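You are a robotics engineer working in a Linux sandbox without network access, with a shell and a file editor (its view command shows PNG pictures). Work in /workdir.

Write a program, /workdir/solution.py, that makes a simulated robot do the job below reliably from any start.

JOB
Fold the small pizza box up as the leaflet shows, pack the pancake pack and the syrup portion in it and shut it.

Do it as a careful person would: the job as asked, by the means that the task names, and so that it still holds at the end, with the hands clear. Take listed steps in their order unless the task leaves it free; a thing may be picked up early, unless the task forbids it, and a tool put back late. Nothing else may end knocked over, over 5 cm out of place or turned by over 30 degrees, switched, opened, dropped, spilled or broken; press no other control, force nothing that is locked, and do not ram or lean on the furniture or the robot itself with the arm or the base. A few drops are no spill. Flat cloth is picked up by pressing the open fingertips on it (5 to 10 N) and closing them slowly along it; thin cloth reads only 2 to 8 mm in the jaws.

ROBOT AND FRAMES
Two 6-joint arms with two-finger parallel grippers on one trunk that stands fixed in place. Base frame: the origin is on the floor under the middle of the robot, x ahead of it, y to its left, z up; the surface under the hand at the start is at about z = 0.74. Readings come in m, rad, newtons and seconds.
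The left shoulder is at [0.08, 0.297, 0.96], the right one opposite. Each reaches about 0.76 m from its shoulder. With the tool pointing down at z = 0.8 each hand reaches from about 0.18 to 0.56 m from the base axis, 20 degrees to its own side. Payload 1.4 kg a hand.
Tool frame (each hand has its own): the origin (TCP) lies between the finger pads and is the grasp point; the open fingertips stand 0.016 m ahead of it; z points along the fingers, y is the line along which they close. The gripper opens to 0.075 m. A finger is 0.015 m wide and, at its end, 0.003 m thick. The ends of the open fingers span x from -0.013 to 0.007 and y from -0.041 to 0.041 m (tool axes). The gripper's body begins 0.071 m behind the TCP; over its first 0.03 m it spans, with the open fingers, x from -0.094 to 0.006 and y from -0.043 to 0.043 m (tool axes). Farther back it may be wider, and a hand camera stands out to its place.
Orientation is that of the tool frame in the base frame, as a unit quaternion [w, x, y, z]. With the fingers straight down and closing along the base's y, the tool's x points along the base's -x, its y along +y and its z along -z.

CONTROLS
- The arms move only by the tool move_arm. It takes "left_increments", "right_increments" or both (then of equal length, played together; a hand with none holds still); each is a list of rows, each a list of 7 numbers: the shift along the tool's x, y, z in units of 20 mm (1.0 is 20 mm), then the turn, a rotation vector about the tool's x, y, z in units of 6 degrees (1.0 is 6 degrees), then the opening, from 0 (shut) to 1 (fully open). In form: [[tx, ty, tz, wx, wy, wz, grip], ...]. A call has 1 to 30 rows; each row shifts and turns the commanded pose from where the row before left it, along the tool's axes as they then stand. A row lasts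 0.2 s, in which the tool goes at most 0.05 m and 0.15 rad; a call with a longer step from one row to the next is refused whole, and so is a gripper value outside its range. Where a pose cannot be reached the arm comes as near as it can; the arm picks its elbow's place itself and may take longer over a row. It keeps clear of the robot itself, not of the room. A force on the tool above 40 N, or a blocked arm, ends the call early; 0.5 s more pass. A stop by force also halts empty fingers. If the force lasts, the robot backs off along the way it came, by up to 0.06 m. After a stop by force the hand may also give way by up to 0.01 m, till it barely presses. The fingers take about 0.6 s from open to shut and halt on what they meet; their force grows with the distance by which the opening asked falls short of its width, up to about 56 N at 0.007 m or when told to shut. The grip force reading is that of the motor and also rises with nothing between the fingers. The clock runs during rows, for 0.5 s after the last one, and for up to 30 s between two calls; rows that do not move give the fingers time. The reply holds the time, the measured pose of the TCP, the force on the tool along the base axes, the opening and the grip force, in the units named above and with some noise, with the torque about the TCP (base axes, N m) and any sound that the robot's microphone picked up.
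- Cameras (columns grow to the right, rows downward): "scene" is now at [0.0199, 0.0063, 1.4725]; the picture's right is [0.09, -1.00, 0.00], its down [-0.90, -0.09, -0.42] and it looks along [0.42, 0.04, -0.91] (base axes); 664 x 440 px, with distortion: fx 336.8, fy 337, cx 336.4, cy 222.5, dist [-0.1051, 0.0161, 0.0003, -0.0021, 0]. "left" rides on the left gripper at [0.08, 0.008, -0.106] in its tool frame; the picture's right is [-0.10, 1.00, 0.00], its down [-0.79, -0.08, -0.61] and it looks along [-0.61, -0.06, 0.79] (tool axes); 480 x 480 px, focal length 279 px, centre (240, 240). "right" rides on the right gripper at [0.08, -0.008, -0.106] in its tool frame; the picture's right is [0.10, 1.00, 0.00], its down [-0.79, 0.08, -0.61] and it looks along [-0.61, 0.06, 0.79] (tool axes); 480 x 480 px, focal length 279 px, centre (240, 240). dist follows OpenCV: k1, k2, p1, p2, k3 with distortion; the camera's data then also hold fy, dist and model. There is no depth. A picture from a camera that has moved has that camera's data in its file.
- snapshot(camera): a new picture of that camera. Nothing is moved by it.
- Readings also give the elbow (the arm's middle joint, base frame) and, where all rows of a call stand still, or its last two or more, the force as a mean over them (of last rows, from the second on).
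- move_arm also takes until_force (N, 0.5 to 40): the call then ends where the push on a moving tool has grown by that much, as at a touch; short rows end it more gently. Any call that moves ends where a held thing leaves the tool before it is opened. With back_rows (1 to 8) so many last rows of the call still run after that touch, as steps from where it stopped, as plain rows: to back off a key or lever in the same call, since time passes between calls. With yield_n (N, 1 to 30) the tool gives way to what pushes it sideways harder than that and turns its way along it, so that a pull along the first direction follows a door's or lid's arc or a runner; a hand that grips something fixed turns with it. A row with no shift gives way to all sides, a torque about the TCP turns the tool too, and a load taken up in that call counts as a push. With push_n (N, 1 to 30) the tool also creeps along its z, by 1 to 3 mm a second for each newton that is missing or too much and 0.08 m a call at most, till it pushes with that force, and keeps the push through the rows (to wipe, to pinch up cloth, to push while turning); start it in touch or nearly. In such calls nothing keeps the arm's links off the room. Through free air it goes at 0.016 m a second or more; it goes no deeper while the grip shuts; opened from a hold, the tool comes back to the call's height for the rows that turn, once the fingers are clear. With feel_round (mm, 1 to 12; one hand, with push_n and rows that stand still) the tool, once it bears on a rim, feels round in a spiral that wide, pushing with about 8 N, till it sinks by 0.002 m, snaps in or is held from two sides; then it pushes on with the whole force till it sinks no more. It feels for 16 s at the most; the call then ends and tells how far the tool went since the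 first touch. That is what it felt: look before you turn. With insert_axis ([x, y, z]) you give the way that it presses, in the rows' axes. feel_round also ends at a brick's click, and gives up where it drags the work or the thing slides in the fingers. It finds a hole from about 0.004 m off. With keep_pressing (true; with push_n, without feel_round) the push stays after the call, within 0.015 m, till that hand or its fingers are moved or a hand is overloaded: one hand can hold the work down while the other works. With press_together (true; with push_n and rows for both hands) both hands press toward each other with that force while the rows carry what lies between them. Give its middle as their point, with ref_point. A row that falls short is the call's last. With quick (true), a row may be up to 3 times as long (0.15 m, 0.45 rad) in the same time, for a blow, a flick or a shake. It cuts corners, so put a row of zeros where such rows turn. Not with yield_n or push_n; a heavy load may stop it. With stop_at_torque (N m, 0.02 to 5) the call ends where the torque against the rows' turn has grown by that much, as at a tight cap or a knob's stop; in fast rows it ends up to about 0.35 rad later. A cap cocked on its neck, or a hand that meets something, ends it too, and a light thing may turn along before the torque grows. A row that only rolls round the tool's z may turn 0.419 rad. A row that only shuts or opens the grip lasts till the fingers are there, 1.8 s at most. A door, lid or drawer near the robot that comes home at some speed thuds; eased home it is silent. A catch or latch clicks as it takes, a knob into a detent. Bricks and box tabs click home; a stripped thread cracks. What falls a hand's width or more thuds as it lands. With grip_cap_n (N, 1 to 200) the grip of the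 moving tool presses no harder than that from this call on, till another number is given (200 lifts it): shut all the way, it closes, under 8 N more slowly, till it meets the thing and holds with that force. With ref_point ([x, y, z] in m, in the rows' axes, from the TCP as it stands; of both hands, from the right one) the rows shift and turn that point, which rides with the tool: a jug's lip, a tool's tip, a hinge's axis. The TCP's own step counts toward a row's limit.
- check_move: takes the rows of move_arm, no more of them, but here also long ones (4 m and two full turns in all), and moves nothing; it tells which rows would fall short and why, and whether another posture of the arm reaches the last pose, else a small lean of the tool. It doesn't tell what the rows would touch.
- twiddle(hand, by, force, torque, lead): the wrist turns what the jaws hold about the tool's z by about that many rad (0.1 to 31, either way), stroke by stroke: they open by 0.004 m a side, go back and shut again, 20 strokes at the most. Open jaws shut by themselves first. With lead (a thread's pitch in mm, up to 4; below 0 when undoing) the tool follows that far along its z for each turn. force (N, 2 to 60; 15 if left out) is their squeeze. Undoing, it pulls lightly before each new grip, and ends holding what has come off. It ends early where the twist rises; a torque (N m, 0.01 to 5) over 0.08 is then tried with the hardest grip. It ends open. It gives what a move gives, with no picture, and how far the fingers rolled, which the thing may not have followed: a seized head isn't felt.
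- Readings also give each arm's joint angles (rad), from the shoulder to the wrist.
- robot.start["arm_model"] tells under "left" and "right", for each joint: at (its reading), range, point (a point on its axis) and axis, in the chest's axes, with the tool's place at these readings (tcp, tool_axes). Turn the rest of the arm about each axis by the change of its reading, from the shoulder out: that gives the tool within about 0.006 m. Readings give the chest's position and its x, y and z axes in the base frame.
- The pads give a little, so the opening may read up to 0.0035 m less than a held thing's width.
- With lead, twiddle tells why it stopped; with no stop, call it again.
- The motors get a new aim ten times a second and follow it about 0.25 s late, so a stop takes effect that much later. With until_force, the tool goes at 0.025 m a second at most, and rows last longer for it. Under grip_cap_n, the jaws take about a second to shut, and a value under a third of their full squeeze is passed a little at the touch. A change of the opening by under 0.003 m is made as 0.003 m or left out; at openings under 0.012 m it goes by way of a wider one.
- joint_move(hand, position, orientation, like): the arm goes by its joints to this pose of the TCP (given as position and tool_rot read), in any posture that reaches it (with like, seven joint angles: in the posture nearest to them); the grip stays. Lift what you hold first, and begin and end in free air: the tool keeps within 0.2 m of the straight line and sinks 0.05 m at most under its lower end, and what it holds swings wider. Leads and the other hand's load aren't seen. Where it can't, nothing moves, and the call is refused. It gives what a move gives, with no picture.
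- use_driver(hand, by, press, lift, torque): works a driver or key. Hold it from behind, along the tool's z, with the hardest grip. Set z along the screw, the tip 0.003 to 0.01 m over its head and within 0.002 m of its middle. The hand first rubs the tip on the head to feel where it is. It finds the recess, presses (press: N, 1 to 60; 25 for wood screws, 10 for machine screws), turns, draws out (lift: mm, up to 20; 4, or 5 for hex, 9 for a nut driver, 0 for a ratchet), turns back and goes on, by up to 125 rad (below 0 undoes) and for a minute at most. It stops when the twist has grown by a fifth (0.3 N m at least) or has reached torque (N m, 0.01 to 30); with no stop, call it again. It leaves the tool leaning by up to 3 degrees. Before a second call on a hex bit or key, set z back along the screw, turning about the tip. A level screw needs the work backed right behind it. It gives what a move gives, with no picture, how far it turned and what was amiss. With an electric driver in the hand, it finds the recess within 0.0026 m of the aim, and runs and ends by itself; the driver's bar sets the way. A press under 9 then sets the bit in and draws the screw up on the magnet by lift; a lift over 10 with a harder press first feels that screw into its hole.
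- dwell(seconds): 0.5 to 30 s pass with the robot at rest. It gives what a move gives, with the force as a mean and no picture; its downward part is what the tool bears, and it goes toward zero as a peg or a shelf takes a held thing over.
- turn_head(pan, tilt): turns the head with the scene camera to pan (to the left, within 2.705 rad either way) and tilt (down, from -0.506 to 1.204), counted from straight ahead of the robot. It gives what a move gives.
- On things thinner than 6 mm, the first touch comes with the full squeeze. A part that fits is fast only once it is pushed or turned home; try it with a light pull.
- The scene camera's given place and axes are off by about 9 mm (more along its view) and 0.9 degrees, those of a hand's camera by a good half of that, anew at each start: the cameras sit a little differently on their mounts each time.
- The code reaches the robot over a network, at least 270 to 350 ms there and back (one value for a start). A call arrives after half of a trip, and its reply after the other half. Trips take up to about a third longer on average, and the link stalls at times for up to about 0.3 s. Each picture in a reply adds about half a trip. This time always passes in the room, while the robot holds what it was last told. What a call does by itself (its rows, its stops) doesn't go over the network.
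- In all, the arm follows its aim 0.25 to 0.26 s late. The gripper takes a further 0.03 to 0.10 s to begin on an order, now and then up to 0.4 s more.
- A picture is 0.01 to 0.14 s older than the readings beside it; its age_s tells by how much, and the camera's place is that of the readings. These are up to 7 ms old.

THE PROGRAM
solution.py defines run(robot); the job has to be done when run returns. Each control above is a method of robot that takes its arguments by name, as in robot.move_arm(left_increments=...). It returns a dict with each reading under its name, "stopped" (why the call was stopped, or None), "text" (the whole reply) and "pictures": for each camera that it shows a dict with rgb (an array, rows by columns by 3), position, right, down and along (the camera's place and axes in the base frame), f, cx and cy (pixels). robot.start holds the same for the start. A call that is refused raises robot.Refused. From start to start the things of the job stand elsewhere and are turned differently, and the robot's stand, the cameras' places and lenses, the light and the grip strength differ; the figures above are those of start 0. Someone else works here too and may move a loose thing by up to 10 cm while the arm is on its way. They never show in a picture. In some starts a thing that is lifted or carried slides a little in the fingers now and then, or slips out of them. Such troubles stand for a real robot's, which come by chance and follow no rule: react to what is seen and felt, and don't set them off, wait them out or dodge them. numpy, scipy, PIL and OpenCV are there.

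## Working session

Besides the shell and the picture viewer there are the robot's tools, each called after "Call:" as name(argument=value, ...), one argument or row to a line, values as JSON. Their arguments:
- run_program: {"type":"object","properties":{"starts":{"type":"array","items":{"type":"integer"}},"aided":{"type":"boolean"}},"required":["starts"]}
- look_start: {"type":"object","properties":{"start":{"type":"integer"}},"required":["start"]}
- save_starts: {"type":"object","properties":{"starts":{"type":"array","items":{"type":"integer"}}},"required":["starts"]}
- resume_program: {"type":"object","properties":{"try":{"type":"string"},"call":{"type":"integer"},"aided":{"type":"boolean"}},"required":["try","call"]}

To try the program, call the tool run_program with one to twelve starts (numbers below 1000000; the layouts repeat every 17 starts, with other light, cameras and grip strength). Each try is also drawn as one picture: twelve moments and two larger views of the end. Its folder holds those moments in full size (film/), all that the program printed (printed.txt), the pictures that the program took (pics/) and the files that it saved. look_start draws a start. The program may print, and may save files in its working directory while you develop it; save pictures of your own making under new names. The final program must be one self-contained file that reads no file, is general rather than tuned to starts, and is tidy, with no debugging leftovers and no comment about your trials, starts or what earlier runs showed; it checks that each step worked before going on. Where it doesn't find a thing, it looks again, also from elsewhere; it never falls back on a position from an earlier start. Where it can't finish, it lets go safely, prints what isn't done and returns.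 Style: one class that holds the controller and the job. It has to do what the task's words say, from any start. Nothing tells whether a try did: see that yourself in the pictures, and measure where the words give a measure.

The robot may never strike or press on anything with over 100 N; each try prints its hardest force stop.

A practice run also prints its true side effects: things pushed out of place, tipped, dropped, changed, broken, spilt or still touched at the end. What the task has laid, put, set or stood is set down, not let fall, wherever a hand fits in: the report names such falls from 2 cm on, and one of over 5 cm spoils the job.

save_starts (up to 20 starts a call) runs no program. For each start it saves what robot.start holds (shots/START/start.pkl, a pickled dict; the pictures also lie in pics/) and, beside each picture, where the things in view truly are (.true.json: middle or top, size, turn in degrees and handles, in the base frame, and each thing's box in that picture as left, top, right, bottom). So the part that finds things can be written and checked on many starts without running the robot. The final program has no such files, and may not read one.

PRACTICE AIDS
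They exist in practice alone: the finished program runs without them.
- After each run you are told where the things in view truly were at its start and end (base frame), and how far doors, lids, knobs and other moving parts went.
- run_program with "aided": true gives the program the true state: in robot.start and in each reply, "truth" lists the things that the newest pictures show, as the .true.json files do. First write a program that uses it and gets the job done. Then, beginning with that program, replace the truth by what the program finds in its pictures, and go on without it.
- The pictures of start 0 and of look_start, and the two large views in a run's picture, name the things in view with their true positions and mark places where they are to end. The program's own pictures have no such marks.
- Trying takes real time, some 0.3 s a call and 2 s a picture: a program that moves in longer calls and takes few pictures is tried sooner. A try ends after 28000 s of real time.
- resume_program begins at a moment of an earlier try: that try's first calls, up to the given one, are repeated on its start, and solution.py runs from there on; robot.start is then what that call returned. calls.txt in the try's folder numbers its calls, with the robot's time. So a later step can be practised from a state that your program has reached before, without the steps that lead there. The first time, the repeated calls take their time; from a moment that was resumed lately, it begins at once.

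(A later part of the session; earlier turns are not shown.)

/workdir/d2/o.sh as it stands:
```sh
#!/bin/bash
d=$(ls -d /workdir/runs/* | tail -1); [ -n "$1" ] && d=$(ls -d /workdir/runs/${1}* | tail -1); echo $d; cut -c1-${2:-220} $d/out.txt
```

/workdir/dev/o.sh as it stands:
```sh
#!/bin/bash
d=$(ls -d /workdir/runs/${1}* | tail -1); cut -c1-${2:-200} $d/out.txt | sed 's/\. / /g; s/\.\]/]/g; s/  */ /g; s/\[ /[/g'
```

```bash
cd /workdir; d2/o.sh 042 260 | tail -22
```

```text
brace[10] l[63 -54 57] e[2 -2 -1] F[-3 3 -4] w58/1 | box[394 39] y156 RS86 RB71 RF90 FW90 WT16 IW47 LS89 LF90 
over[11] l[60 -52 52] e[-2 -3 0] F[-4 2 -4] w52/0 | box[394 39] y156 RS91 RB71 RF90 FW90 WT18 IW62 LS89 LF90 
over[12] l[59 -53 51] e[-3 -4 4] F[-4 2 -6] w48/0 | box[394 39] y156 RS92 RB71 RF90 FW90 WT20 IW73 LS90 LF90 
over[13] l[58 -57 46] e[-3 -6 3] F[-6 -1 -5] w45/0 | box[395 39] y156 RS92 RB71 RF90 FW90 WT21 IW97 LS90 LF90 
over[14] l[58 -58 44] e[-4 -5 4] F[-5 -1 -6] w46/1 | box[395 39] y156 RS92 RB71 RF90 FW90 WT21 IW106 LS90 LF90 
round[15] l[62 -58 40] e[-11 -5 1] F[3 -1 -3] w68/0 | box[396 39] y155 RS87 RB71 RF89 FW85 WT18 IW110 LS90 LF89 
round[16] l[41 -96 40] e[-4 -8 2] F[-2 -1 -4] w68/1 | box[396 39] y155 RS88 RB71 RF89 FW86 WT18 IW116 LS90 LF89 
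pinch[17] l[39 -78 39] e[-2 -7 1] F[-1 0 -2] w31/3 | box[397 40] y155 RS86 RB71 RF89 FW88 WT15 IW119 LS90 LF90 
pinch[18] l[41 -82 38] e[2 -2 16] F[-1 1 -9] w18/18 | box[397 40] y155 RS86 RB71 RF90 FW90 WT24 IW127 LS90 LF90 
pinch[19] l[41 -83 38] e[2 0 19] F[0 1 -13] w16/21 | box[397 40] y155 RS87 RB71 RF90 FW90 WT32 IW126 LS90 LF90 
pinch[20] l[41 -84 37] e[2 -1 18] F[-2 -1 -11] w13/21 | box[397 40] y155 RS87 RB71 RF90 FW90 WT40 IW126 LS90 LF90 
loose[23] l[40 -80 36] e[1 0 16] F[-3 0 -12] w22/1 | box[397 40] y155 RS87 RB71 RF90 FW89 WT34 IW116 LS90 LF90 LB72 
hard[24] l[45 -84 28] e[6 -1 8] F[2 -2 -5] w9/58 r[0 -1 -6] | box[395 40] y157 RS88 RB71 RF90 FW91 WT56 IW123 LS90 LF90 LB72 
  tight {'arms': 9}
rock[25] l[45 -82 27] e[6 1 7] F[-3 5 -11] w9/58 r[4 -2 -6] | box[395 39] y157 RS88 RB71 RF90 FW90 WT59 IW120 LS90 LF90 LB72 
rock[26] l[46 -83 27] e[7 0 7] F[1 -5 -12] w9/58 r[-4 -1 -7] | box[395 40] y158 RS88 RB71 RF90 FW90 WT56 IW122 LS90 LF90 LB72 
rock[27] l[46 -83 27] e[7 0 7] F[0 -2 -12] w8/58 r[0 -1 -7] | box[395 40] y158 RS88 RB71 RF90 FW90 WT60 IW120 LS90 LF90 LB72 
open[29] r[-83 50 91] e[-2 -1 -2] F[-2 -1 0] w30/0 | box[405 42] y164 RS88 RB71 RF90 FW90 WT59 IW120 LS90 LF90 LB72 
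[(-224, 38, -60, -90, 0), (-224, 38, -60, -120, 0), (-224, 30, -60, -90, 0), (-224, 30, -60, -120, 0), (-225, 38, -60, -60, 0), (-225, 30, -60, -60, 0), (-226, 38, -60, 180, 0), (-226, 30, -60, 180, 0)]
lean[30] l[45 -83 27] e[-6 -1 3] F[3 1 0] w16/2 | box[410 46] y166 RS88 RB71 RF90 FW90 WT51 IW117 LS88 LF90 LB72 
  tight {'r reach': -225, 'r joints': -5}
UNFINISHED there is no room for the next move
```

```bash
cd /workdir; ls; ls d2; wc -l d2/*.py; cat d2/a_geom.py d2/b_path.py
```

```text
d2
dev
pics
runs
shots
solution.py
start0
tmp
a_geom.py
b.sh
b_path.py
blk.py
d_ctl.py
e1.py
e2.py
e3.py
e4.py
e5.py
e6.py
e7.py
e8.py
e9.py
f_fold.py
m.py
o.sh
ovl.py
y_dev.py
zoff.py
   99 d2/a_geom.py
   42 d2/b_path.py
   13 d2/blk.py
  162 d2/d_ctl.py
   24 d2/e1.py
   10 d2/e2.py
   11 d2/e3.py
   26 d2/e4.py
   18 d2/e5.py
    8 d2/e6.py
   11 d2/e7.py
   25 d2/e8.py
   32 d2/e9.py
  189 d2/f_fold.py
   11 d2/m.py
   18 d2/ovl.py
   58 d2/y_dev.py
   15 d2/zoff.py
  772 total
"""Folds a small pizza box, packs it and shuts it. Lengths are in mm, angles in degrees unless named rad."""
import itertools

import cv2
import numpy as np
from scipy.spatial.transform import Rotation

X, Y, Z = np.eye(3)
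TABLE = 740.0


def vec(*v):
    return np.array(v, float)


def unit(v):
    return v / (np.linalg.norm(v, axis=-1, keepdims=True) + 1e-12)


def expm(rad):
    return Rotation.from_rotvec(rad).as_matrix()


def logm(R):
    return Rotation.from_matrix(R).as_rotvec()


def turn(axis, deg):
    return expm(np.multiply.outer(np.radians(deg), axis))


def wrap(deg):
    return (deg + 180) % 360 - 180


def down(heading, pitch=0, roll=0):
    """Tool axes with the fingers down, leaning by pitch toward heading and by roll to its left."""
    return turn(Z, heading) @ turn(Y, -pitch) @ turn(X, roll) @ np.diag([-1.0, 1, -1])


def apply(R, v):
    return (R @ v[..., None])[..., 0]


# ---- The arms. Joint angles are counted from: upper arm upright, forearm and tool straight ahead.
FOOT = {"left": vec(60, 300, 960), "right": vec(60, -300, 960)}
SHOULDER, UPPER, FORE, WRIST = vec(20, 0, 0), vec(0, 0, 264), vec(245, 0, 60), vec(74, 0, 0)
HAND = vec(44, 0, 182.3)  # from the wrist to between the fingertips, in tool axes
TIP = vec(0, 0, 16)  # from the TCP to the same place
TOOL_AHEAD = np.array([[0.0, 0, 1], [0, 1, 0], [-1, 0, 0]])
LIMITS = np.radians([[-145, -88, -88, -88, -88, -118], [145, 118, 85, 88, 88, 118]])
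STIFFNESS = vec(80, 80, 80, 10, 10, 10) * 1000  # N mm per rad
# Spheres round the arm: link (upper arm, forearm, wrist, hand from the fingertips), centre, radius.
HULL = np.array([
    (0, 0, 0, 60, 45), (0, 0, 0, 160, 42), (0, 0, 0, 264, 50),
    (1, 32, 0, 54, 38), (1, 113, 0, 56, 40), (1, 173, 0, 60, 34), (1, 245, 0, 66, 46),
    (2, 34, 0, 10, 34), (2, 68, 0, 70, 34), (2, 74, 0, 0, 36),
    (3, -46, 0, -150, 35), (3, -48, 0, -112, 32), (3, -90, 30, -104, 18), (3, -90, -30, -104, 18),
    (3, -45, 32, -102, 15), (3, -45, -32, -102, 15), (3, -5, 32, -100, 13), (3, -5, -32, -100, 13),
    (3, 88, 0, -131, 25), (3, 40, 0, -142, 12), (3, -20, 0, -68, 20)], float)


def forward(hand, q):
    """Places and axes of the four links, and the joints' points and axes, for joint angles q (rad)."""
    about = lambda axis, i: expm(q[..., i, None] * axis)
    trunk = about(Z, 0)
    upper = trunk @ about(Y, 1)
    fore = upper @ about(Y, 2)
    wrist = fore @ about(Y, 3)
    tool = wrist @ about(Z, 4) @ about(X, 5) @ TOOL_AHEAD
    p1 = FOOT[hand] + trunk @ SHOULDER
    p2 = p1 + upper @ UPPER
    p3 = p2 + fore @ FORE
    p4 = p3 + wrist @ WRIST
    links = [(p1, upper), (p2, fore), (p3, wrist), (p4 + tool @ HAND, tool)]
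    points = np.stack([FOOT[hand] + 0 * p1, p1, p2, p3, p4, p4], -2)
    axes = np.stack([trunk[..., 2]] + [trunk[..., 1]] * 3 + [wrist[..., 2], tool[..., 2]], -2)
    return links, points, axes


def inverse(hand, p, R):
    """Joint angles (rad) for a fingertip pose, and how many mm the stretched arm has to spare."""
    w = p - R @ HAND - FOOT[hand]
    q1 = np.arctan2(w[..., 1], w[..., 0])
    M = expm(-q1[..., None] * Z) @ R @ TOOL_AHEAD.T
    pitch = np.arctan2(-M[..., 2, 0], M[..., 0, 0])
    r = np.hypot(w[..., 0], w[..., 1]) - SHOULDER[0] - WRIST[0] * np.cos(pitch)
    z = w[..., 2] + WRIST[0] * np.sin(pitch)
    a, b, d = UPPER[2], np.linalg.norm(FORE), np.hypot(r, z)
    q2 = np.arctan2(r, z) - np.arccos(np.clip((a * a + d * d - b * b) / (2 * a * d), -1, 1))
    q3 = np.arccos(np.clip((d * d - a * a - b * b) / (2 * a * b), -1, 1)) - np.arctan2(FORE[0], FORE[2])
    q5, q6 = np.arcsin(np.clip(M[..., 1, 0], -1, 1)), np.arctan2(-M[..., 1, 2], M[..., 1, 1])
    return np.stack([q1, q2, q3, pitch - q2 - q3, q5, q6], -1), a + b - d


def hull(hand, q):
    links = forward(hand, q)[0]
    return np.stack([links[int(s[0])][0] + links[int(s[0])][1] @ s[1:4] for s in HULL], -2)


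def step(p=None, R=None, **more):
    """A waypoint: the point `at` of the tool goes to p (or by `by`), bearing on the work with F and M."""
    return {k: v for k, v in dict(more, p=p, R=R).items() if v is not None}


def sample(start, steps, frame):
    """Rows (fingertip place, axes, wrench, opening) in the room for waypoints given in a frame."""
    origin, axes = frame
    p, R, wrench, width = start
    rows = []
    for s in steps:
        at = np.asarray(s.get("at", (0, 0, 0)), float)
        R1 = axes @ s["R"] if "R" in s else R
        a = p + R @ at
        b = origin + axes @ s["p"] if "p" in s else a + axes @ s.get("by", 0 * X)
        force = axes @ s.get("F", 0 * X)
        wrench1 = np.r_[force, np.cross(R1 @ at, force) + axes @ s.get("M", 0 * X)]
        width, spin = s.get("width", width), logm(R.T @ R1)
        n = s.get("rows") or int(np.ceil(max(1, np.linalg.norm(b - a) / s.get("speed", 40), np.linalg.norm(spin) / 0.12,
                                             np.linalg.norm(force - wrench[:3]) / 4)))
        share = np.arange(1, n + 1)[:, None] / n
        for u, Q in zip(share, R @ expm(share * spin)):
            rows.append((a + (b - a) * u - Q @ at, Q, wrench + (wrench1 - wrench) * u, width))
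        p, R, wrench, width = rows[-1]
    return rows


def hinge(out, angle):
    """Direction along a panel that has risen by angle from pointing `out`, and its upper face's normal."""
    c, s = np.cos(np.radians(angle)), np.sin(np.radians(angle))
    return out * c + Z * s, Z * c - out * s


ROOM = (0 * X, np.eye(3))
HANDS = ("left", "right")
OPEN = 75.0


class Unfinished(Exception):
    pass
```

```bash
cd /workdir; cat d2/d_ctl.py
```

```text
class PizzaBoxJob:
    def __init__(self, robot):
        self.robot, self.reply = robot, robot.start
        self.slip = {h: np.zeros(6) for h in HANDS}  # true less read joint angles
        self.stand = {h: ROOM for h in HANDS}  # where each arm truly stands
        self.leaflet = None
        self.box, self.angle = ROOM, {}
        self.command, self.aim = {}, {}
        for hand in HANDS:
            self.adopt(hand)

    # ---- Moving the arms

    def read(self, hand):
        w, *xyz = self.reply[hand + "_tool_rot"]
        R = Rotation.from_quat([*xyz, w]).as_matrix()
        return 1000 * vec(*self.reply[hand + "_position"]) + R @ TIP, R

    def width(self, hand):
        return 1000 * self.reply[hand + "_grip_width"]

    def pose(self, hand):
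        """Where the fingertips truly are."""
        p, R = forward(hand, inverse(hand, *self.read(hand))[0] + self.slip[hand])[0][3]
        t, Q = self.stand[hand]
        return t + Q @ p, Q @ R

    def adopt(self, hand):
        width = self.aim[hand][3] if hand in self.aim else min(OPEN, self.width(hand))
        self.command[hand] = self.read(hand)
        self.aim[hand] = (*self.pose(hand), np.zeros(6), width)

    def joints(self, hand, p, R):
        t, Q = self.stand[hand]
        return inverse(hand, (p - t) @ Q, Q.T @ R)

    def margin(self, rows, parts=False):
        """The least room, in mm, that these rows leave to the limits of the arms and to what stands around."""
        room, balls, radius = {}, {}, HULL[:, 4]
        n = max(map(len, rows.values()))
        for hand in HANDS:
            mine = rows.get(hand, [self.aim[hand]])
            q, spare = self.joints(hand, np.array([r[0] for r in mine]), np.array([r[1] for r in mine]))
            b = hull(hand, q)
            balls[hand] = b[np.minimum(np.arange(n), len(b) - 1)]
            if hand not in rows:
                continue
            q = q - self.slip[hand]
            room[hand, "reach"] = 3 * spare.min()
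            room[hand, "joints"] = 150 * np.minimum(q - LIMITS[0], LIMITS[1] - q).min()
            room[hand, "table"] = (b[..., 2] - TABLE - radius)[:, :-1].min()
            room[hand, "plate"] = (np.hypot(np.maximum(b[..., 0] - 156, 0), np.maximum(b[..., 2] - 865, 0)) - radius)[:, 3:].min()
            if self.leaflet:
                origin, axes, size = self.leaflet
                room[hand, "leaflet"] = (np.linalg.norm(np.maximum(np.abs((b - origin) @ axes) - size, 0), axis=-1) - radius).min()
        gaps = np.linalg.norm(balls["left"][:, :, None] - balls["right"][:, None], axis=-1)
        room["arms"] = (gaps - radius - radius[:, None]).min() - 12
        return room if parts else min(room.values())

    def rehearse(self, paths):
        """The margin of paths in the box's frame, each from its own first waypoint."""
        rows = {}
        for hand, path in paths.items():
            first = sample(self.aim[hand], [dict(path[0], rows=1)], self.box)
            rows[hand] = first + sample(first[0], path[1:], self.box)
        return self.margin(rows)

    def choose(self, make, *options, enough=25):
        """The first of the options whose paths leave enough room, else the one that leaves most."""
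        best = None
        for option in itertools.product(*options):
            room = self.rehearse(make(*option))
            if best is None or room > best[0]:
                best = room, option
            if room >= enough:
                break
        self.note("choose", best)
        return best[1]

    def move(self, frame=None, cap=200, tag="", **paths):
        """Follows waypoints; the soft joints are wound up so that they give the forces asked for."""
        return self.play({h: sample(self.aim[h], path, frame or self.box) for h, path in paths.items()}, cap, tag)

    def play(self, rows, cap=200, tag=""):
        self.audit(rows)
        if self.margin(rows) < -15:
            raise Unfinished("there is no room for the next move")
        n, goals = max(map(len, rows.values())), {}
        for hand, mine in rows.items():
            p, R, wrench, width = map(np.array, zip(*mine + mine[-1:] * (n - len(mine))))
            q = self.joints(hand, p, R)[0]
            (*_, (tip, _)), points, axes = forward(hand, q)
            torque = apply(np.cross(axes, tip[:, None] - points), wrench[:, :3]) + apply(axes, wrench[:, 3:])
            q = np.clip(q - self.slip[hand] + torque / STIFFNESS, *LIMITS)
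            goals[hand] = list(zip(*forward(hand, q)[0][3], width))
            self.aim[hand] = mine[-1]
        table = {hand: [] for hand in rows}
        for i in range(n):
            legs = {}
            for hand in rows:
                (p0, R0), (p1, R1, _) = self.command[hand], goals[hand][i]
                legs[hand] = p1 - R1 @ TIP - p0 + R0 @ TIP, logm(R0.T @ R1)
            k = 1 + int(max(max(np.linalg.norm(d) / 48, np.linalg.norm(w) / 0.145) for d, w in legs.values()))
            for hand, (d, w) in legs.items():
                for j in range(k):
                    shift = (self.command[hand][1] @ expm(w * j / k)).T @ d / k
                    table[hand].append([*map(float, np.r_[shift / 20, np.degrees(w) / k / 6, goals[hand][i][2] / OPEN])])
                self.command[hand] = goals[hand][i][:2]
        for i in range(0, len(table[hand]), 30):
            self.reply = self.robot.move_arm(grip_cap_n=cap, **{h + "_increments": t[i:i + 30] for h, t in table.items()})
            halted = self.reply["stopped"] or any("out of reach" in key for key in self.reply)
            if halted:
                break
        self.show(rows, tag, halted)
        if halted:
            for hand in rows:
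                self.adopt(hand)
                self.unsure.add(hand)
        return not halted

    unsure = set()

    def reseat(self, hand):
        """After a stop the command's whereabouts are lost; a move by the joints in free air sets it anew."""
        p, R = self.read(hand)
        p = p + 10 * Z
        *xyz, w = Rotation.from_matrix(R).as_quat()
        self.reply = self.robot.joint_move(hand=hand, position=((p - R @ TIP) / 1000).tolist(), orientation=[w, *xyz],
                                           like=self.reply[hand + "_joint angles"])
        self.adopt(hand)
        self.command[hand] = p, R
        self.unsure.discard(hand)

    def travel(self, frame=None, height=100, **goals):
        """Goes through free air to a waypoint: up to the height, across by the joints, and down."""
        rows = {}
        for hand, goal in goals.items():
            if hand in self.unsure:
                self.move(ROOM, **{hand: [step(by=Z * max(10, TABLE + height - self.aim[hand][0][2]))]})
                self.reseat(hand)
            start = self.aim[hand]
            end = sample(start, [dict(goal, rows=1)], frame or self.box)[0]
            rise = [step(by=Z * max(0, TABLE + height - start[0][2]))]
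            up = sample(start, rise, ROOM)
            over = end[0] + Z * max(0, TABLE + height - end[0][2])
            q0, q1 = self.joints(hand, *up[-1][:2])[0], self.joints(hand, over, end[1])[0]
            n = 1 + int(max(np.abs(q1 - q0).max() / 0.11, np.linalg.norm(over - up[-1][0]) / 40))
            t, Q = self.stand[hand]
            across = [(t + Q @ p, Q @ R, np.zeros(6), end[3]) for p, R in zip(*forward(hand, np.linspace(q0, q1, n + 1)[1:])[0][3])]
            across = [(p + Z * max(0, TABLE + height - p[2]), *rest) for p, *rest in across]
            rows[hand] = up + across + sample(across[-1], [step(end[0], end[1], speed=25)], ROOM)
        return self.play(rows, tag="travel")

    def perform(self, paths, height=100, **how):
        if not any(self.travel(height=height, **{hand: path[0] for hand, path in paths.items()}) for _ in range(2)):
            raise Unfinished("the way is blocked")
        return self.move(**{hand: path[1:] for hand, path in paths.items()}, **how)

    def park(self, *hands, height=120):
        side = {"left": 1, "right": -1}
        self.travel(ROOM, height, **{h: step(vec(270, 420 * side[h], 960), down(30 * side[h], 5)) for h in hands})
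```

```bash
cd /workdir; cat d2/f_fold.py d2/y_dev.py d2/e9.py d2/b.sh d2/o.sh d2/m.py d2/zoff.py
```

```text
    # ---- Shifting the flat blank

    def upright(self, hand, p, swing=0):
        """Tool axes, in the box's frame, that reach the point p of that frame in comfort."""
        origin, axes = self.box
        v = origin + axes @ p - FOOT[hand]
        return axes.T @ down(np.degrees(np.arctan2(v[1], v[0])) + swing, np.clip((np.hypot(*v[:2]) - 300) * 0.1 + 10, 0, 32))

    def carried(self, start, centre, yaw):
        """Waypoints that slide the box, held rigidly by the hand at `start`, to a new place on the table."""
        origin, axes = self.box
        spin = wrap(yaw - np.degrees(np.arctan2(axes[1, 0], axes[0, 0])))
        shift = (vec(*centre, TABLE) - origin) @ axes
        n = 2 + int(max(abs(spin) / 3, np.linalg.norm(shift) / 12))
        return [step(shift * u + turn(Z, spin * u) @ start["p"], turn(Z, spin * u) @ start["R"], F=-2 * Z, rows=1)
                for u in np.linspace(0, 1, n)[1:]]

    def pin(self, hand, p, R, press=15):
        """Shut fingertips come down on the card and hold it on the table."""
        return [step(p + 70 * Z, R, width=0), step(p + 12 * Z, speed=25), step(p, speed=5), step(F=-6 * Z), step(F=-press * Z)]

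    def unpin(self, hand):
        self.move(**{hand: [step(F=-6 * Z), step(rows=2), step(by=15 * Z, speed=8), step(by=70 * Z)]})

    front, back = "left", "right"

    # ---- Folding a panel about a crease that lies on the table

    def prise(self, hand, crease, out, length, R0, start, end):
        """One finger pins the card inside the crease, the other nips the panel's edge and the hand rolls it up."""
        axis, inner = np.cross(out, Z), -np.sign(R0[:, 1] @ out) * Y / 2
        inset, press = 14, 20
        pin, force = crease - inset * out + 3 * Z, -4 * out - press * Z
        above = max(0, length * np.sin(np.radians(start)) - 3)

        def nip(angle):
            edge = inset * out + length * hinge(out, angle)[0] - 3 * Z
            span = np.linalg.norm(edge)
            return np.degrees(np.arctan2(edge[2], edge @ out) - np.arcsin(above / span)), np.sqrt(span ** 2 - above ** 2)

        flat = turn(axis, -2) @ R0
        plant = [step(pin + 40 * Z, flat, width=OPEN, at=inner * OPEN), step(pin + 10 * Z, at=inner * OPEN, speed=15),
                 step(pin, at=inner * OPEN, speed=5), step(F=-6 * Z, at=inner * 60), step(F=-press * Z, at=inner * 55)]
        shut = [step(pin, F=force, at=inner * nip(start)[1], width=0, rows=6)]
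        roll = []
        for angle in np.arange(end, start + 2, -5)[::-1]:
            tilt, span = nip(angle)
            ease = np.clip(angle / 35, 0, 1)
            roll.append(step(pin, turn(axis, tilt) @ R0, F=force + ease * (3 * out + 5 * Z), M=axis * min(150, 10 * (angle - start)), at=inner * span, rows=2))
        leave = [step(pin, F=-0.6 * press * Z, at=inner * OPEN, width=OPEN, rows=3), step(pin, flat, F=-5 * Z, at=inner * OPEN),
                 step(), step(by=14 * Z, speed=10)]
        return plant, shut + roll, leave

    def clamp(self, crease, out, length, R0, start, tilt):
        """The outer finger goes down beside the raised edge; the jaws shut and rise till they hold the panel's faces."""
        axis, outer = np.cross(out, Z), np.sign(R0[:, 1] @ out) * Y / 2
        along = -hinge(out, 90 - tilt)[0]
        edge = lambda angle: crease + 1.5 * Z + length * hinge(out, angle)[0] - 1.5 * hinge(out, angle)[1]
        depth = min(22, (edge(start)[2] - 2) / -along[2])
        span = lambda angle: (3 + depth * np.cos(np.radians(angle + tilt))) / np.sin(np.radians(angle + tilt))
        tip, clear = edge(start) + depth * along, (12 - depth * along @ out) * out
        wide = min(OPEN, span(start) + 14 + clear @ out)
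        path = [step(tip + clear + 45 * Z, turn(axis, -tilt) @ R0, width=wide, at=outer * wide),
                step(tip + clear + 8 * Z, at=outer * wide, speed=15), step(tip + clear, at=outer * wide, speed=5),
                step(tip, at=outer * wide, speed=8), step(tip, at=outer * span(start), width=span(start), rows=4)]
        for angle in np.linspace(start, 90 - tilt, 12)[1:]:
            path.append(step(edge(angle) + depth * along, at=outer * span(angle), width=span(angle) * (span(angle) > 12),
                             F=-3 * Z, M=axis * min(150, 7 * (angle - start)), rows=1))
        return path + [step(F=-3 * Z, M=axis * 150, width=0, rows=4)], length - depth

    def swing(self, crease, out, radius, R0, start, end, moment=150):
        """Turns a panel that is held by its faces about its crease."""
        axis = np.cross(out, Z)
        return [step(crease + 1.5 * Z + radius * hinge(out, a)[0], turn(axis, a - 90) @ R0, F=-3 * Z, M=axis * moment, rows=1)
                for a in np.linspace(start, end, int(abs(end - start) / 6) + 2)[1:]]

    def squeeze(self, crease, out, length, R0, start, end, tilt=28):
        """One finger pins the card well inside the crease while the other closes over the standing panel and lays it down."""
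        axis, inner = np.cross(out, Z), -np.sign(R0[:, 1] @ out) * Y / 2
        overhang = length * np.cos(np.radians(start)) + 1.5
        inset, press = min(length + 3, OPEN - overhang), 18
        pin, radius = crease - inset * out + 3 * Z, inset * np.sin(np.radians(tilt)) + 2

        def held(width, lean, p=pin, **more):
            return step(p, turn(axis, lean) @ R0, width=width, at=inner * width, **more)

        wide = pin + max(0, inset + overhang + 12 - OPEN) * out
        plant = [held(OPEN, -2, wide + (length + 15) * Z), held(OPEN, -2, wide + 10 * Z, speed=15), held(OPEN, -2, pin + 8 * Z, speed=6),
                 held(OPEN, -2, speed=5), held(OPEN, -2, F=-6 * Z), held(OPEN, -2, F=-press * Z)]
        jaws = []
        for angle in np.linspace(start, 90 + tilt, 7)[1:]:
            lean = np.interp(angle, (start, 90 + tilt), (0, tilt))
            jaws.append((min(OPEN, (inset * out + length * hinge(out, angle)[0]) @ hinge(out, lean)[0] + 1.5), lean))
        for angle in np.linspace(90 + tilt, end, 8)[1:]:
            along, normal = hinge(out, angle)
            tip = inset * out + radius * along - 1.5 * normal - 1.5 * Z
            jaws.append((np.linalg.norm(tip), np.degrees(np.arctan2(tip[2], tip @ out))))
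        close = [held(*j, F=-press * Z, rows=1) for j in jaws] + [held(*jaws[-1], F=-press * Z, M=-150 * axis, rows=8)]
        leave = [held(*j, F=-press * Z, rows=1) for j in jaws[-2::-2]]
        return plant, close, leave + [held(OPEN, 0, F=-5 * Z), step(), step(by=14 * Z, speed=10), step(by=length * Z)]

    # ---- The ears

    def twist(self, foot, up, along, inward, radius, depth, flip, lean, start, end, moment):
        """Takes a flap from the end of its crease and twists it. The flap points `along` at 0 and `inward` at 90."""
        axis = np.cross(along, inward)
        fingers = -up * np.cos(np.radians(lean)) - along * np.sin(np.radians(lean))
        R0 = np.c_[np.cross(flip * inward, fingers), flip * inward, fingers]
        held = lambda a, **more: step(foot + turn(axis, a) @ along * radius, turn(axis, a) @ R0, **more)
        first = held(start)
        take = [step(first["p"] - first["R"][:, 2] * (depth + 15), first["R"], width=36), dict(first, speed=15), step(width=0, rows=4)]
        fold = [held(a, M=axis * min(moment, moment * (a - start) / 30), rows=1) for a in np.linspace(start, end, int((end - start) / 6) + 2)[1:]]
        rest = max(start, 0.6 * end)
        leave = [held(a, rows=1) for a in np.linspace(end, rest, int((end - rest) / 6) + 2)[1:]]
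        return take, fold + [step(M=axis * moment, rows=3)], leave + [step(width=26, rows=3), step(by=-leave[-1]["R"][:, 2] * (depth + 15), speed=20)]

    def fold_ear(self, side, end):
        name = ("R" if side > 0 else "L") + ("B" if end > 0 else "F")
        hand = self.back if end > 0 else self.front
        for attempt in range(4):
            self.see(False)
            if self.angle[name] > 62:
                return
            up, inward = hinge(side * X, min(84, self.angle[name[0] + "S"] + 3))
            foot = vec(81.5 * side, 83.2 * end, 1.5) + 24 * up
            parts = lambda top, lean, flip: self.twist(foot, up, end * Y, inward, 38, 25, flip, lean, self.angle[name], top, 60)
            option = self.choose(lambda *o: {hand: sum(parts(*o), [])}, (140, 128, 105, 85, 65), (0, 15, -15), (1, -1), enough=12)
            take, fold, leave = parts(*option)
            self.perform({hand: take + fold}, height=80, tag="twist")
            self.move(tag="leave", **{hand: leave})

    def holding(self, hand, p, away=0, swing=0, press=15):
        """A hold on the card at p, the hand leaning by `away` toward its own end of the box."""
        return self.pin(hand, p, turn(X, away if hand == self.front else -away) @ self.upright(hand, p, swing), press)

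    def hold(self, hand, p):
        make = lambda swing: {hand: self.holding(hand, p, 0, swing)}
        self.perform(make(*self.choose(make, (0, -30, 30))), tag="hold")

    # ---- The front wall

    def chain(self, wall, bend, reach, off=0):
        """The point `reach` along the inner wall and `off` its outer face, for the front wall's angle and the bend at its top."""
        along, inward = hinge(-Y, wall + bend)
        return vec(0, -86.5, 1.5) + 51 * hinge(-Y, wall)[0] + 6.9 * hinge(-Y, wall + bend / 2)[0] + reach * along - off * inward

    def raise_front(self, R0, reach, bend0, bend1=45):
        path = []
        for u in np.linspace(0, 1, 15)[1:]:
            wall, bend = 92 * u, bend0 + (bend1 - bend0) * u
            path.append(step(self.chain(wall, bend, reach), turn(-X, wall + bend - 90) @ R0, M=-X * 100, F=hinge(-Y, wall)[1], rows=1))
        return path + [step(M=-X * 100, F=2 * Y, rows=3)]

    def gripping(self, side, y, lean, angle, upto=None):
        """Takes a side wall from above and, if asked, sets it to an angle."""
        out, R0 = side * X, down(-90 * np.sign(lean), abs(lean))
        at = lambda a, radius=31, **more: step(vec(81.5 * side, y, 1.5) + radius * hinge(out, a)[0], turn(np.cross(out, Z), a - 90) @ R0, **more)
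        path = [at(angle, 85, width=36), at(angle, speed=15), step(width=0, rows=5)]
        return path + ([at(upto, F=-3 * Z, rows=3), step(F=-9 * Z, rows=2)] if upto else [])

    def roll_front(self, side, heading, wall0, bend0, end=85):
        """One finger rolls the inner wall over the ears. The other first holds a side upright, then backs the front wall."""
        x = side * 39.0
        inner = np.sign(down(heading)[:, 1] @ X) * -side * Y / 2

        def touch(wall, bend, off, width, tilt, lean, swing=0, push=0, press=0, **more):
            R = turn(Z, -side * swing) @ turn(X, lean) @ turn(Y, side * tilt) @ down(heading)
            along, inward = hinge(-Y, wall + bend)
            top = vec(x, -86.5, 1.5) + 51 * hinge(-Y, wall)[0] + 6.9 * hinge(-Y, wall + np.interp(bend, (50, 180), (12, 70)))[0]
            clear = off + 1.5 + 7 * abs(R[:, 0] @ inward) + max(0, 6 * (R @ inner) @ inward)
            return step(top + 33 * along - clear * inward, R, at=inner * width, width=width,
                        F=push * inward - press * side * X, **more)

        def braced(bend, lean, **more):
            drop = touch(89, bend, 0, OPEN, 20, lean)["p"][2] - 39
            return touch(89, bend, 0, np.hypot(drop, 45), np.degrees(np.arctan2(drop, 45)), lean, press=2.5, **more)

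        first = touch(wall0, bend0, 18, OPEN, 24, 20)
        push = [dict(first, p=first["p"] + vec(0, -15, 45)), dict(first, speed=15)]
        push += [touch(wall0 + (89 - wall0) * u, bend0 + (40 - bend0) * u, 0, OPEN, 24, 20, push=2 * u, rows=1) for u in np.linspace(0, 1, 8)]
        push += [touch(89, bend, 0, OPEN, tilt, 15, push=3, rows=2) for bend, tilt in ((52, 26), (66, 29))]
        brace = [braced(66, 15, push=3, rows=7)]
        over = [braced(bend, np.interp(bend, (60, 130), (15, 0)), push=4, rows=2) for bend in np.linspace(75, 130, 7)]
        rounding = [touch(89, 130, 0, 68, 3, 0, push=4, rows=3), touch(89, 130, 0, 68, 0, 0, end, push=4, rows=14)]
        R = rounding[-1]["R"]
        pinch = [touch(89, 130, 0, 32, 0, 0, end, push=3, rows=4), step(vec(x, -80, 22), R, width=16, F=-2 * Z, rows=6),
                 step(vec(x, -83, 19), R, width=0, F=-4 * Z, rows=4), step(F=-4 * Z, rows=3)]
        return push, brace, over, rounding, pinch

import pickle
np.set_printoptions(precision=0,suppress=True,linewidth=200)
SHORT={'right side':'RS','left side':'LS','right front ear':'RF','left front ear':'LF','right back ear':'RB','left back ear':'LB','front wall':'FW','wall top':'WT','inner wall':'IW','back wall':'BW','lid':'LID','right lid wing':'RW','left lid wing':'LW','lid flap':'FL'}
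def out(*a): open('out.txt','a').write(' '.join(map(str,a)).replace('. ',' ').replace('.]',']').replace('np.float64','').replace('np.int64','')+'\n')
def I(v): return '['+' '.join(str(int(round(x))) for x in v)+']'
CAL15={'left':([1.7,0.4,0.6,0.7,-2.2,-0.7],[1.5,-.3,3.3],[.1,-.1,-.7]),'right':([1.9,-1.1,1.6,-6.1,-0.7,3.0],[-8.9,-6.6,.1],[0,-.1,-1.8])}
class Dev(PizzaBoxJob):
    def __init__(s,robot):
        s.logs=[]; s.T={}; s.things={}; s.ncall=0
        class Rb:
            start=robot.start; Refused=robot.Refused
            def __getattr__(_,k):
                def f(**a):
                    r=getattr(robot,k)(**a); s.ncall+=1; s.absorb(r); return r
                return f
        s.absorb(robot.start)
        PizzaBoxJob.__init__(s,Rb())
    def cal15(s):
        for h,(o,t,w) in CAL15.items():
            Q=expm(np.radians(w)); b0=vec(300,0,740); s.slip[h]=np.radians(o); s.stand[h]=(b0-Q@b0+t,Q); s.adopt(h)
    def absorb(s,r):
        for t in r.get('truth') or []:
            n=t['name'].replace('small pizza box ',''); s.things[n]=t
            if n in SHORT: s.T[SHORT[n]]=t['now']
    def truebox(s):
        t=s.things['small pizza box']; return vec(t['centre'][0]*1000,t['centre'][1]*1000,TABLE),turn(Z,t['yaw'])
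    def see(s,snap=True):
        if snap: s.snap('scene')
        s.box=s.truebox(); s.angle=dict(s.T)
    def snap(s,*cams):
        for c in cams:
            r=s.robot.snapshot(camera=c); s.logs.append(dict(cam=c,pic=r['pictures'][c],r={k:v for k,v in s.reply.items() if k!='pictures'},T=dict(s.T),things=dict(s.things)))
    def state(s):
        t=s.things.get('small pizza box')
        if not t: return ''
        return 'box%s y%.0f%s '%(I(s.truebox()[0][:2]),t['yaw'],' t%s z%s'%(t['tilt'],t['centre'][2]) if t['tilt'] else '')+' '.join('%s%.0f'%(k,v) for k,v in s.T.items() if abs(v)>1.9)
    def note(s,*a): out('  #',*a)
    def audit(s,rows):
        m=s.margin(rows,True); bad={('%s %s'%(k[0][0],k[1]) if k!='arms' else k):int(v) for k,v in m.items() if v<10}
        if bad: out('  tight',bad)
    def show(s,rows,tag,halted):
        r=s.reply; s.logs.append(dict(tag=tag,cmd=dict(s.command),aim=dict(s.aim),r={k:v for k,v in r.items() if k!='pictures'}))
        if tag in('','travel') and not halted: return
        o='%s[%d]'%(tag,s.ncall); c,B=s.box
        for h in rows:
            p,R=s.pose(h); o+=' %s%s e%s F%s'%(h[0],I((p-c)@B),I((p-s.aim[h][0])@B),I(-vec(*r[h+'_ft_force'])@B))
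            if s.width(h)>.5: o+=' w%.0f/%.0f'%(s.width(h),r[h+'_finger_force'])
            e=np.degrees(logm(R@s.aim[h][1].T))@B
            if abs(e).max()>2.5: o+=' r'+I(e)
        ex=[(k[:25],str(r[k])[:70]) for k in r if k not in s.robot.start and not any(w in k for w in('allow','mean','so far'))]
        out(o,'|',s.state(),ex or '')
    def save(s): pickle.dump(s.logs,open('log.pkl','wb'))
def run(robot):
    j=Dev(robot)
    try: experiment(j)
    except Unfinished as e: out('UNFINISHED',e)
    finally: j.save()
def experiment(j):
    j.cal15(); j.unsure={'left','right'}; j.see()
    j.perform({'right':j.gripping(-1,50,25,j.angle['LS'],90)},tag='hold'); j.see(False)
    push,brace,over,rounding,pinch=j.roll_front(1,-90,j.angle['FW'],j.angle['IW']+j.angle['WT'],80)
    j.perform({'left':push},tag='push')
    j.move(tag='brace',left=brace)
    for i in range(0,7,2): j.move(tag='over',left=over[i:i+2])
    for s in rounding: j.move(tag='round',left=[s])
    for s in pinch[:-1]: j.move(tag='pinch',cap=25,left=[s])
    j.move(tag='pinch',cap=25,left=pinch[-1:]); j.snap('left','right')
    j.move(tag='loose',cap=25,left=[step(width=22,rows=3),step(vec(39,-80,20),F=-5*Z,rows=6)])
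    j.move(tag='hard',left=[step(vec(39,-83,20),width=0,F=-3*Z,rows=6)])
    j.move(tag='rock',left=[step(vec(39,-83,20),turn(X,-8)@pinch[1]['R'],F=-8*Z,rows=6)])
    j.move(tag='rock',left=[step(vec(39,-83,20),turn(X,8)@pinch[1]['R'],F=-8*Z,rows=6)])
    j.move(tag='rock',left=[step(vec(39,-83,20),pinch[1]['R'],F=-8*Z,rows=6)]); j.snap('right')
    j.move(tag='open',right=[step(rows=2),step(width=30,rows=3),step(by=60*Z)])
    best=[]
    for xl in (39,):
      for tl in (30,38):
        for xr in (-60,-70):
          for hd in (-90,-60,-120,180,90):
            for lean in (0,10,20):
              L=[step(vec(xl+12,-82,24),turn(Y,tl)@pinch[1]['R'])]; Rr=j.pin('right',vec(xr,-83,55),turn(Y,-lean)@down(hd,10),28)
              best.append((round(j.rehearse({'left':L,'right':Rr})),tl,xr,hd,lean))
    best.sort(reverse=True); out(best[:8]); _,tl,xr,hd,lean=best[0]
    j.move(tag='lean',cap=25,left=[step(width=15,rows=3),step(vec(51,-82,24),turn(Y,tl)@pinch[1]['R'],speed=5)])
    Rr=j.pin('right',vec(xr,-83,57),turn(Y,-lean)@down(hd,10),15)
    j.perform({'right':Rr},height=110,tag='top')
    for f in (22,28,34): j.move(tag='top',right=[step(F=-f*Z,rows=3),step(F=-f*Z,rows=2)])
    j.unpin('right')
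    j.move(tag='off',left=[step(width=30,rows=3),step(by=70*Z)])
    j.snap('left','right'); j.see(); out(j.state())
#!/bin/bash
cd /workdir; cat d2/[a-y]_*.py d2/$1.py > solution.py; python3 -c "import ast;ast.parse(open('solution.py').read())"
#!/bin/bash
d=$(ls -d /workdir/runs/* | tail -1); [ -n "$1" ] && d=$(ls -d /workdir/runs/${1}* | tail -1); echo $d; cut -c1-${2:-220} $d/out.txt
import sys,glob,cv2,numpy as np
# montage of a run's pictures: m.py run [pattern] [cols] [height]
d=sorted(glob.glob(f'/workdir/runs/{sys.argv[1]}*'))[-1]; pats=(sys.argv[2] if len(sys.argv)>2 else '').split(',')
fs=[f for f in sorted(glob.glob(d+'/pics/*.png')) if any(p in f.split('/')[-1] for p in pats)]; cols=int(sys.argv[3]) if len(sys.argv)>3 else 4; H=int(sys.argv[4]) if len(sys.argv)>4 else 360
ims=[]
for f in fs:
    im=cv2.imread(f)
    if im.shape[1]>500: im=im[20:400,140:520]
    im=cv2.resize(im,(H,H),interpolation=cv2.INTER_CUBIC if H>im.shape[0] else cv2.INTER_AREA); cv2.putText(im,f.split('/')[-1][:-4],(4,14),0,.5,(0,255,255),1); ims.append(im)
ims+=[0*ims[0]]*(-len(ims)%cols)
cv2.imwrite('/workdir/tmp/a.png',np.vstack([np.hstack(ims[i:i+cols]) for i in range(0,len(ims),cols)]))
# offline job object
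import glob,pickle
src=''.join(open(f).read() for f in sorted(glob.glob('/workdir/d2/[a-y]_*.py')))
exec(compile(src,'src','exec'),globals())
def out(*a): pass
def offline(n=15):
    class Rb: start=pickle.load(open(f'/workdir/shots/{n}/start.pkl','rb')); Refused=Exception
    j=Dev(Rb()); side={'left':1,'right':-1}
    for h in HANDS: j.aim[h]=(vec(270,420*side[h],960),down(30*side[h],5),np.zeros(6),75)
    return j
def parts(j,paths):
    rows={}
    for hand,path in paths.items():
        first=sample(j.aim[hand],[dict(path[0],rows=1)],j.box); rows[hand]=first+sample(first[0],path[1:],j.box)
    m=j.margin(rows,True); k=min(m,key=m.get); return int(m[k]),k
```

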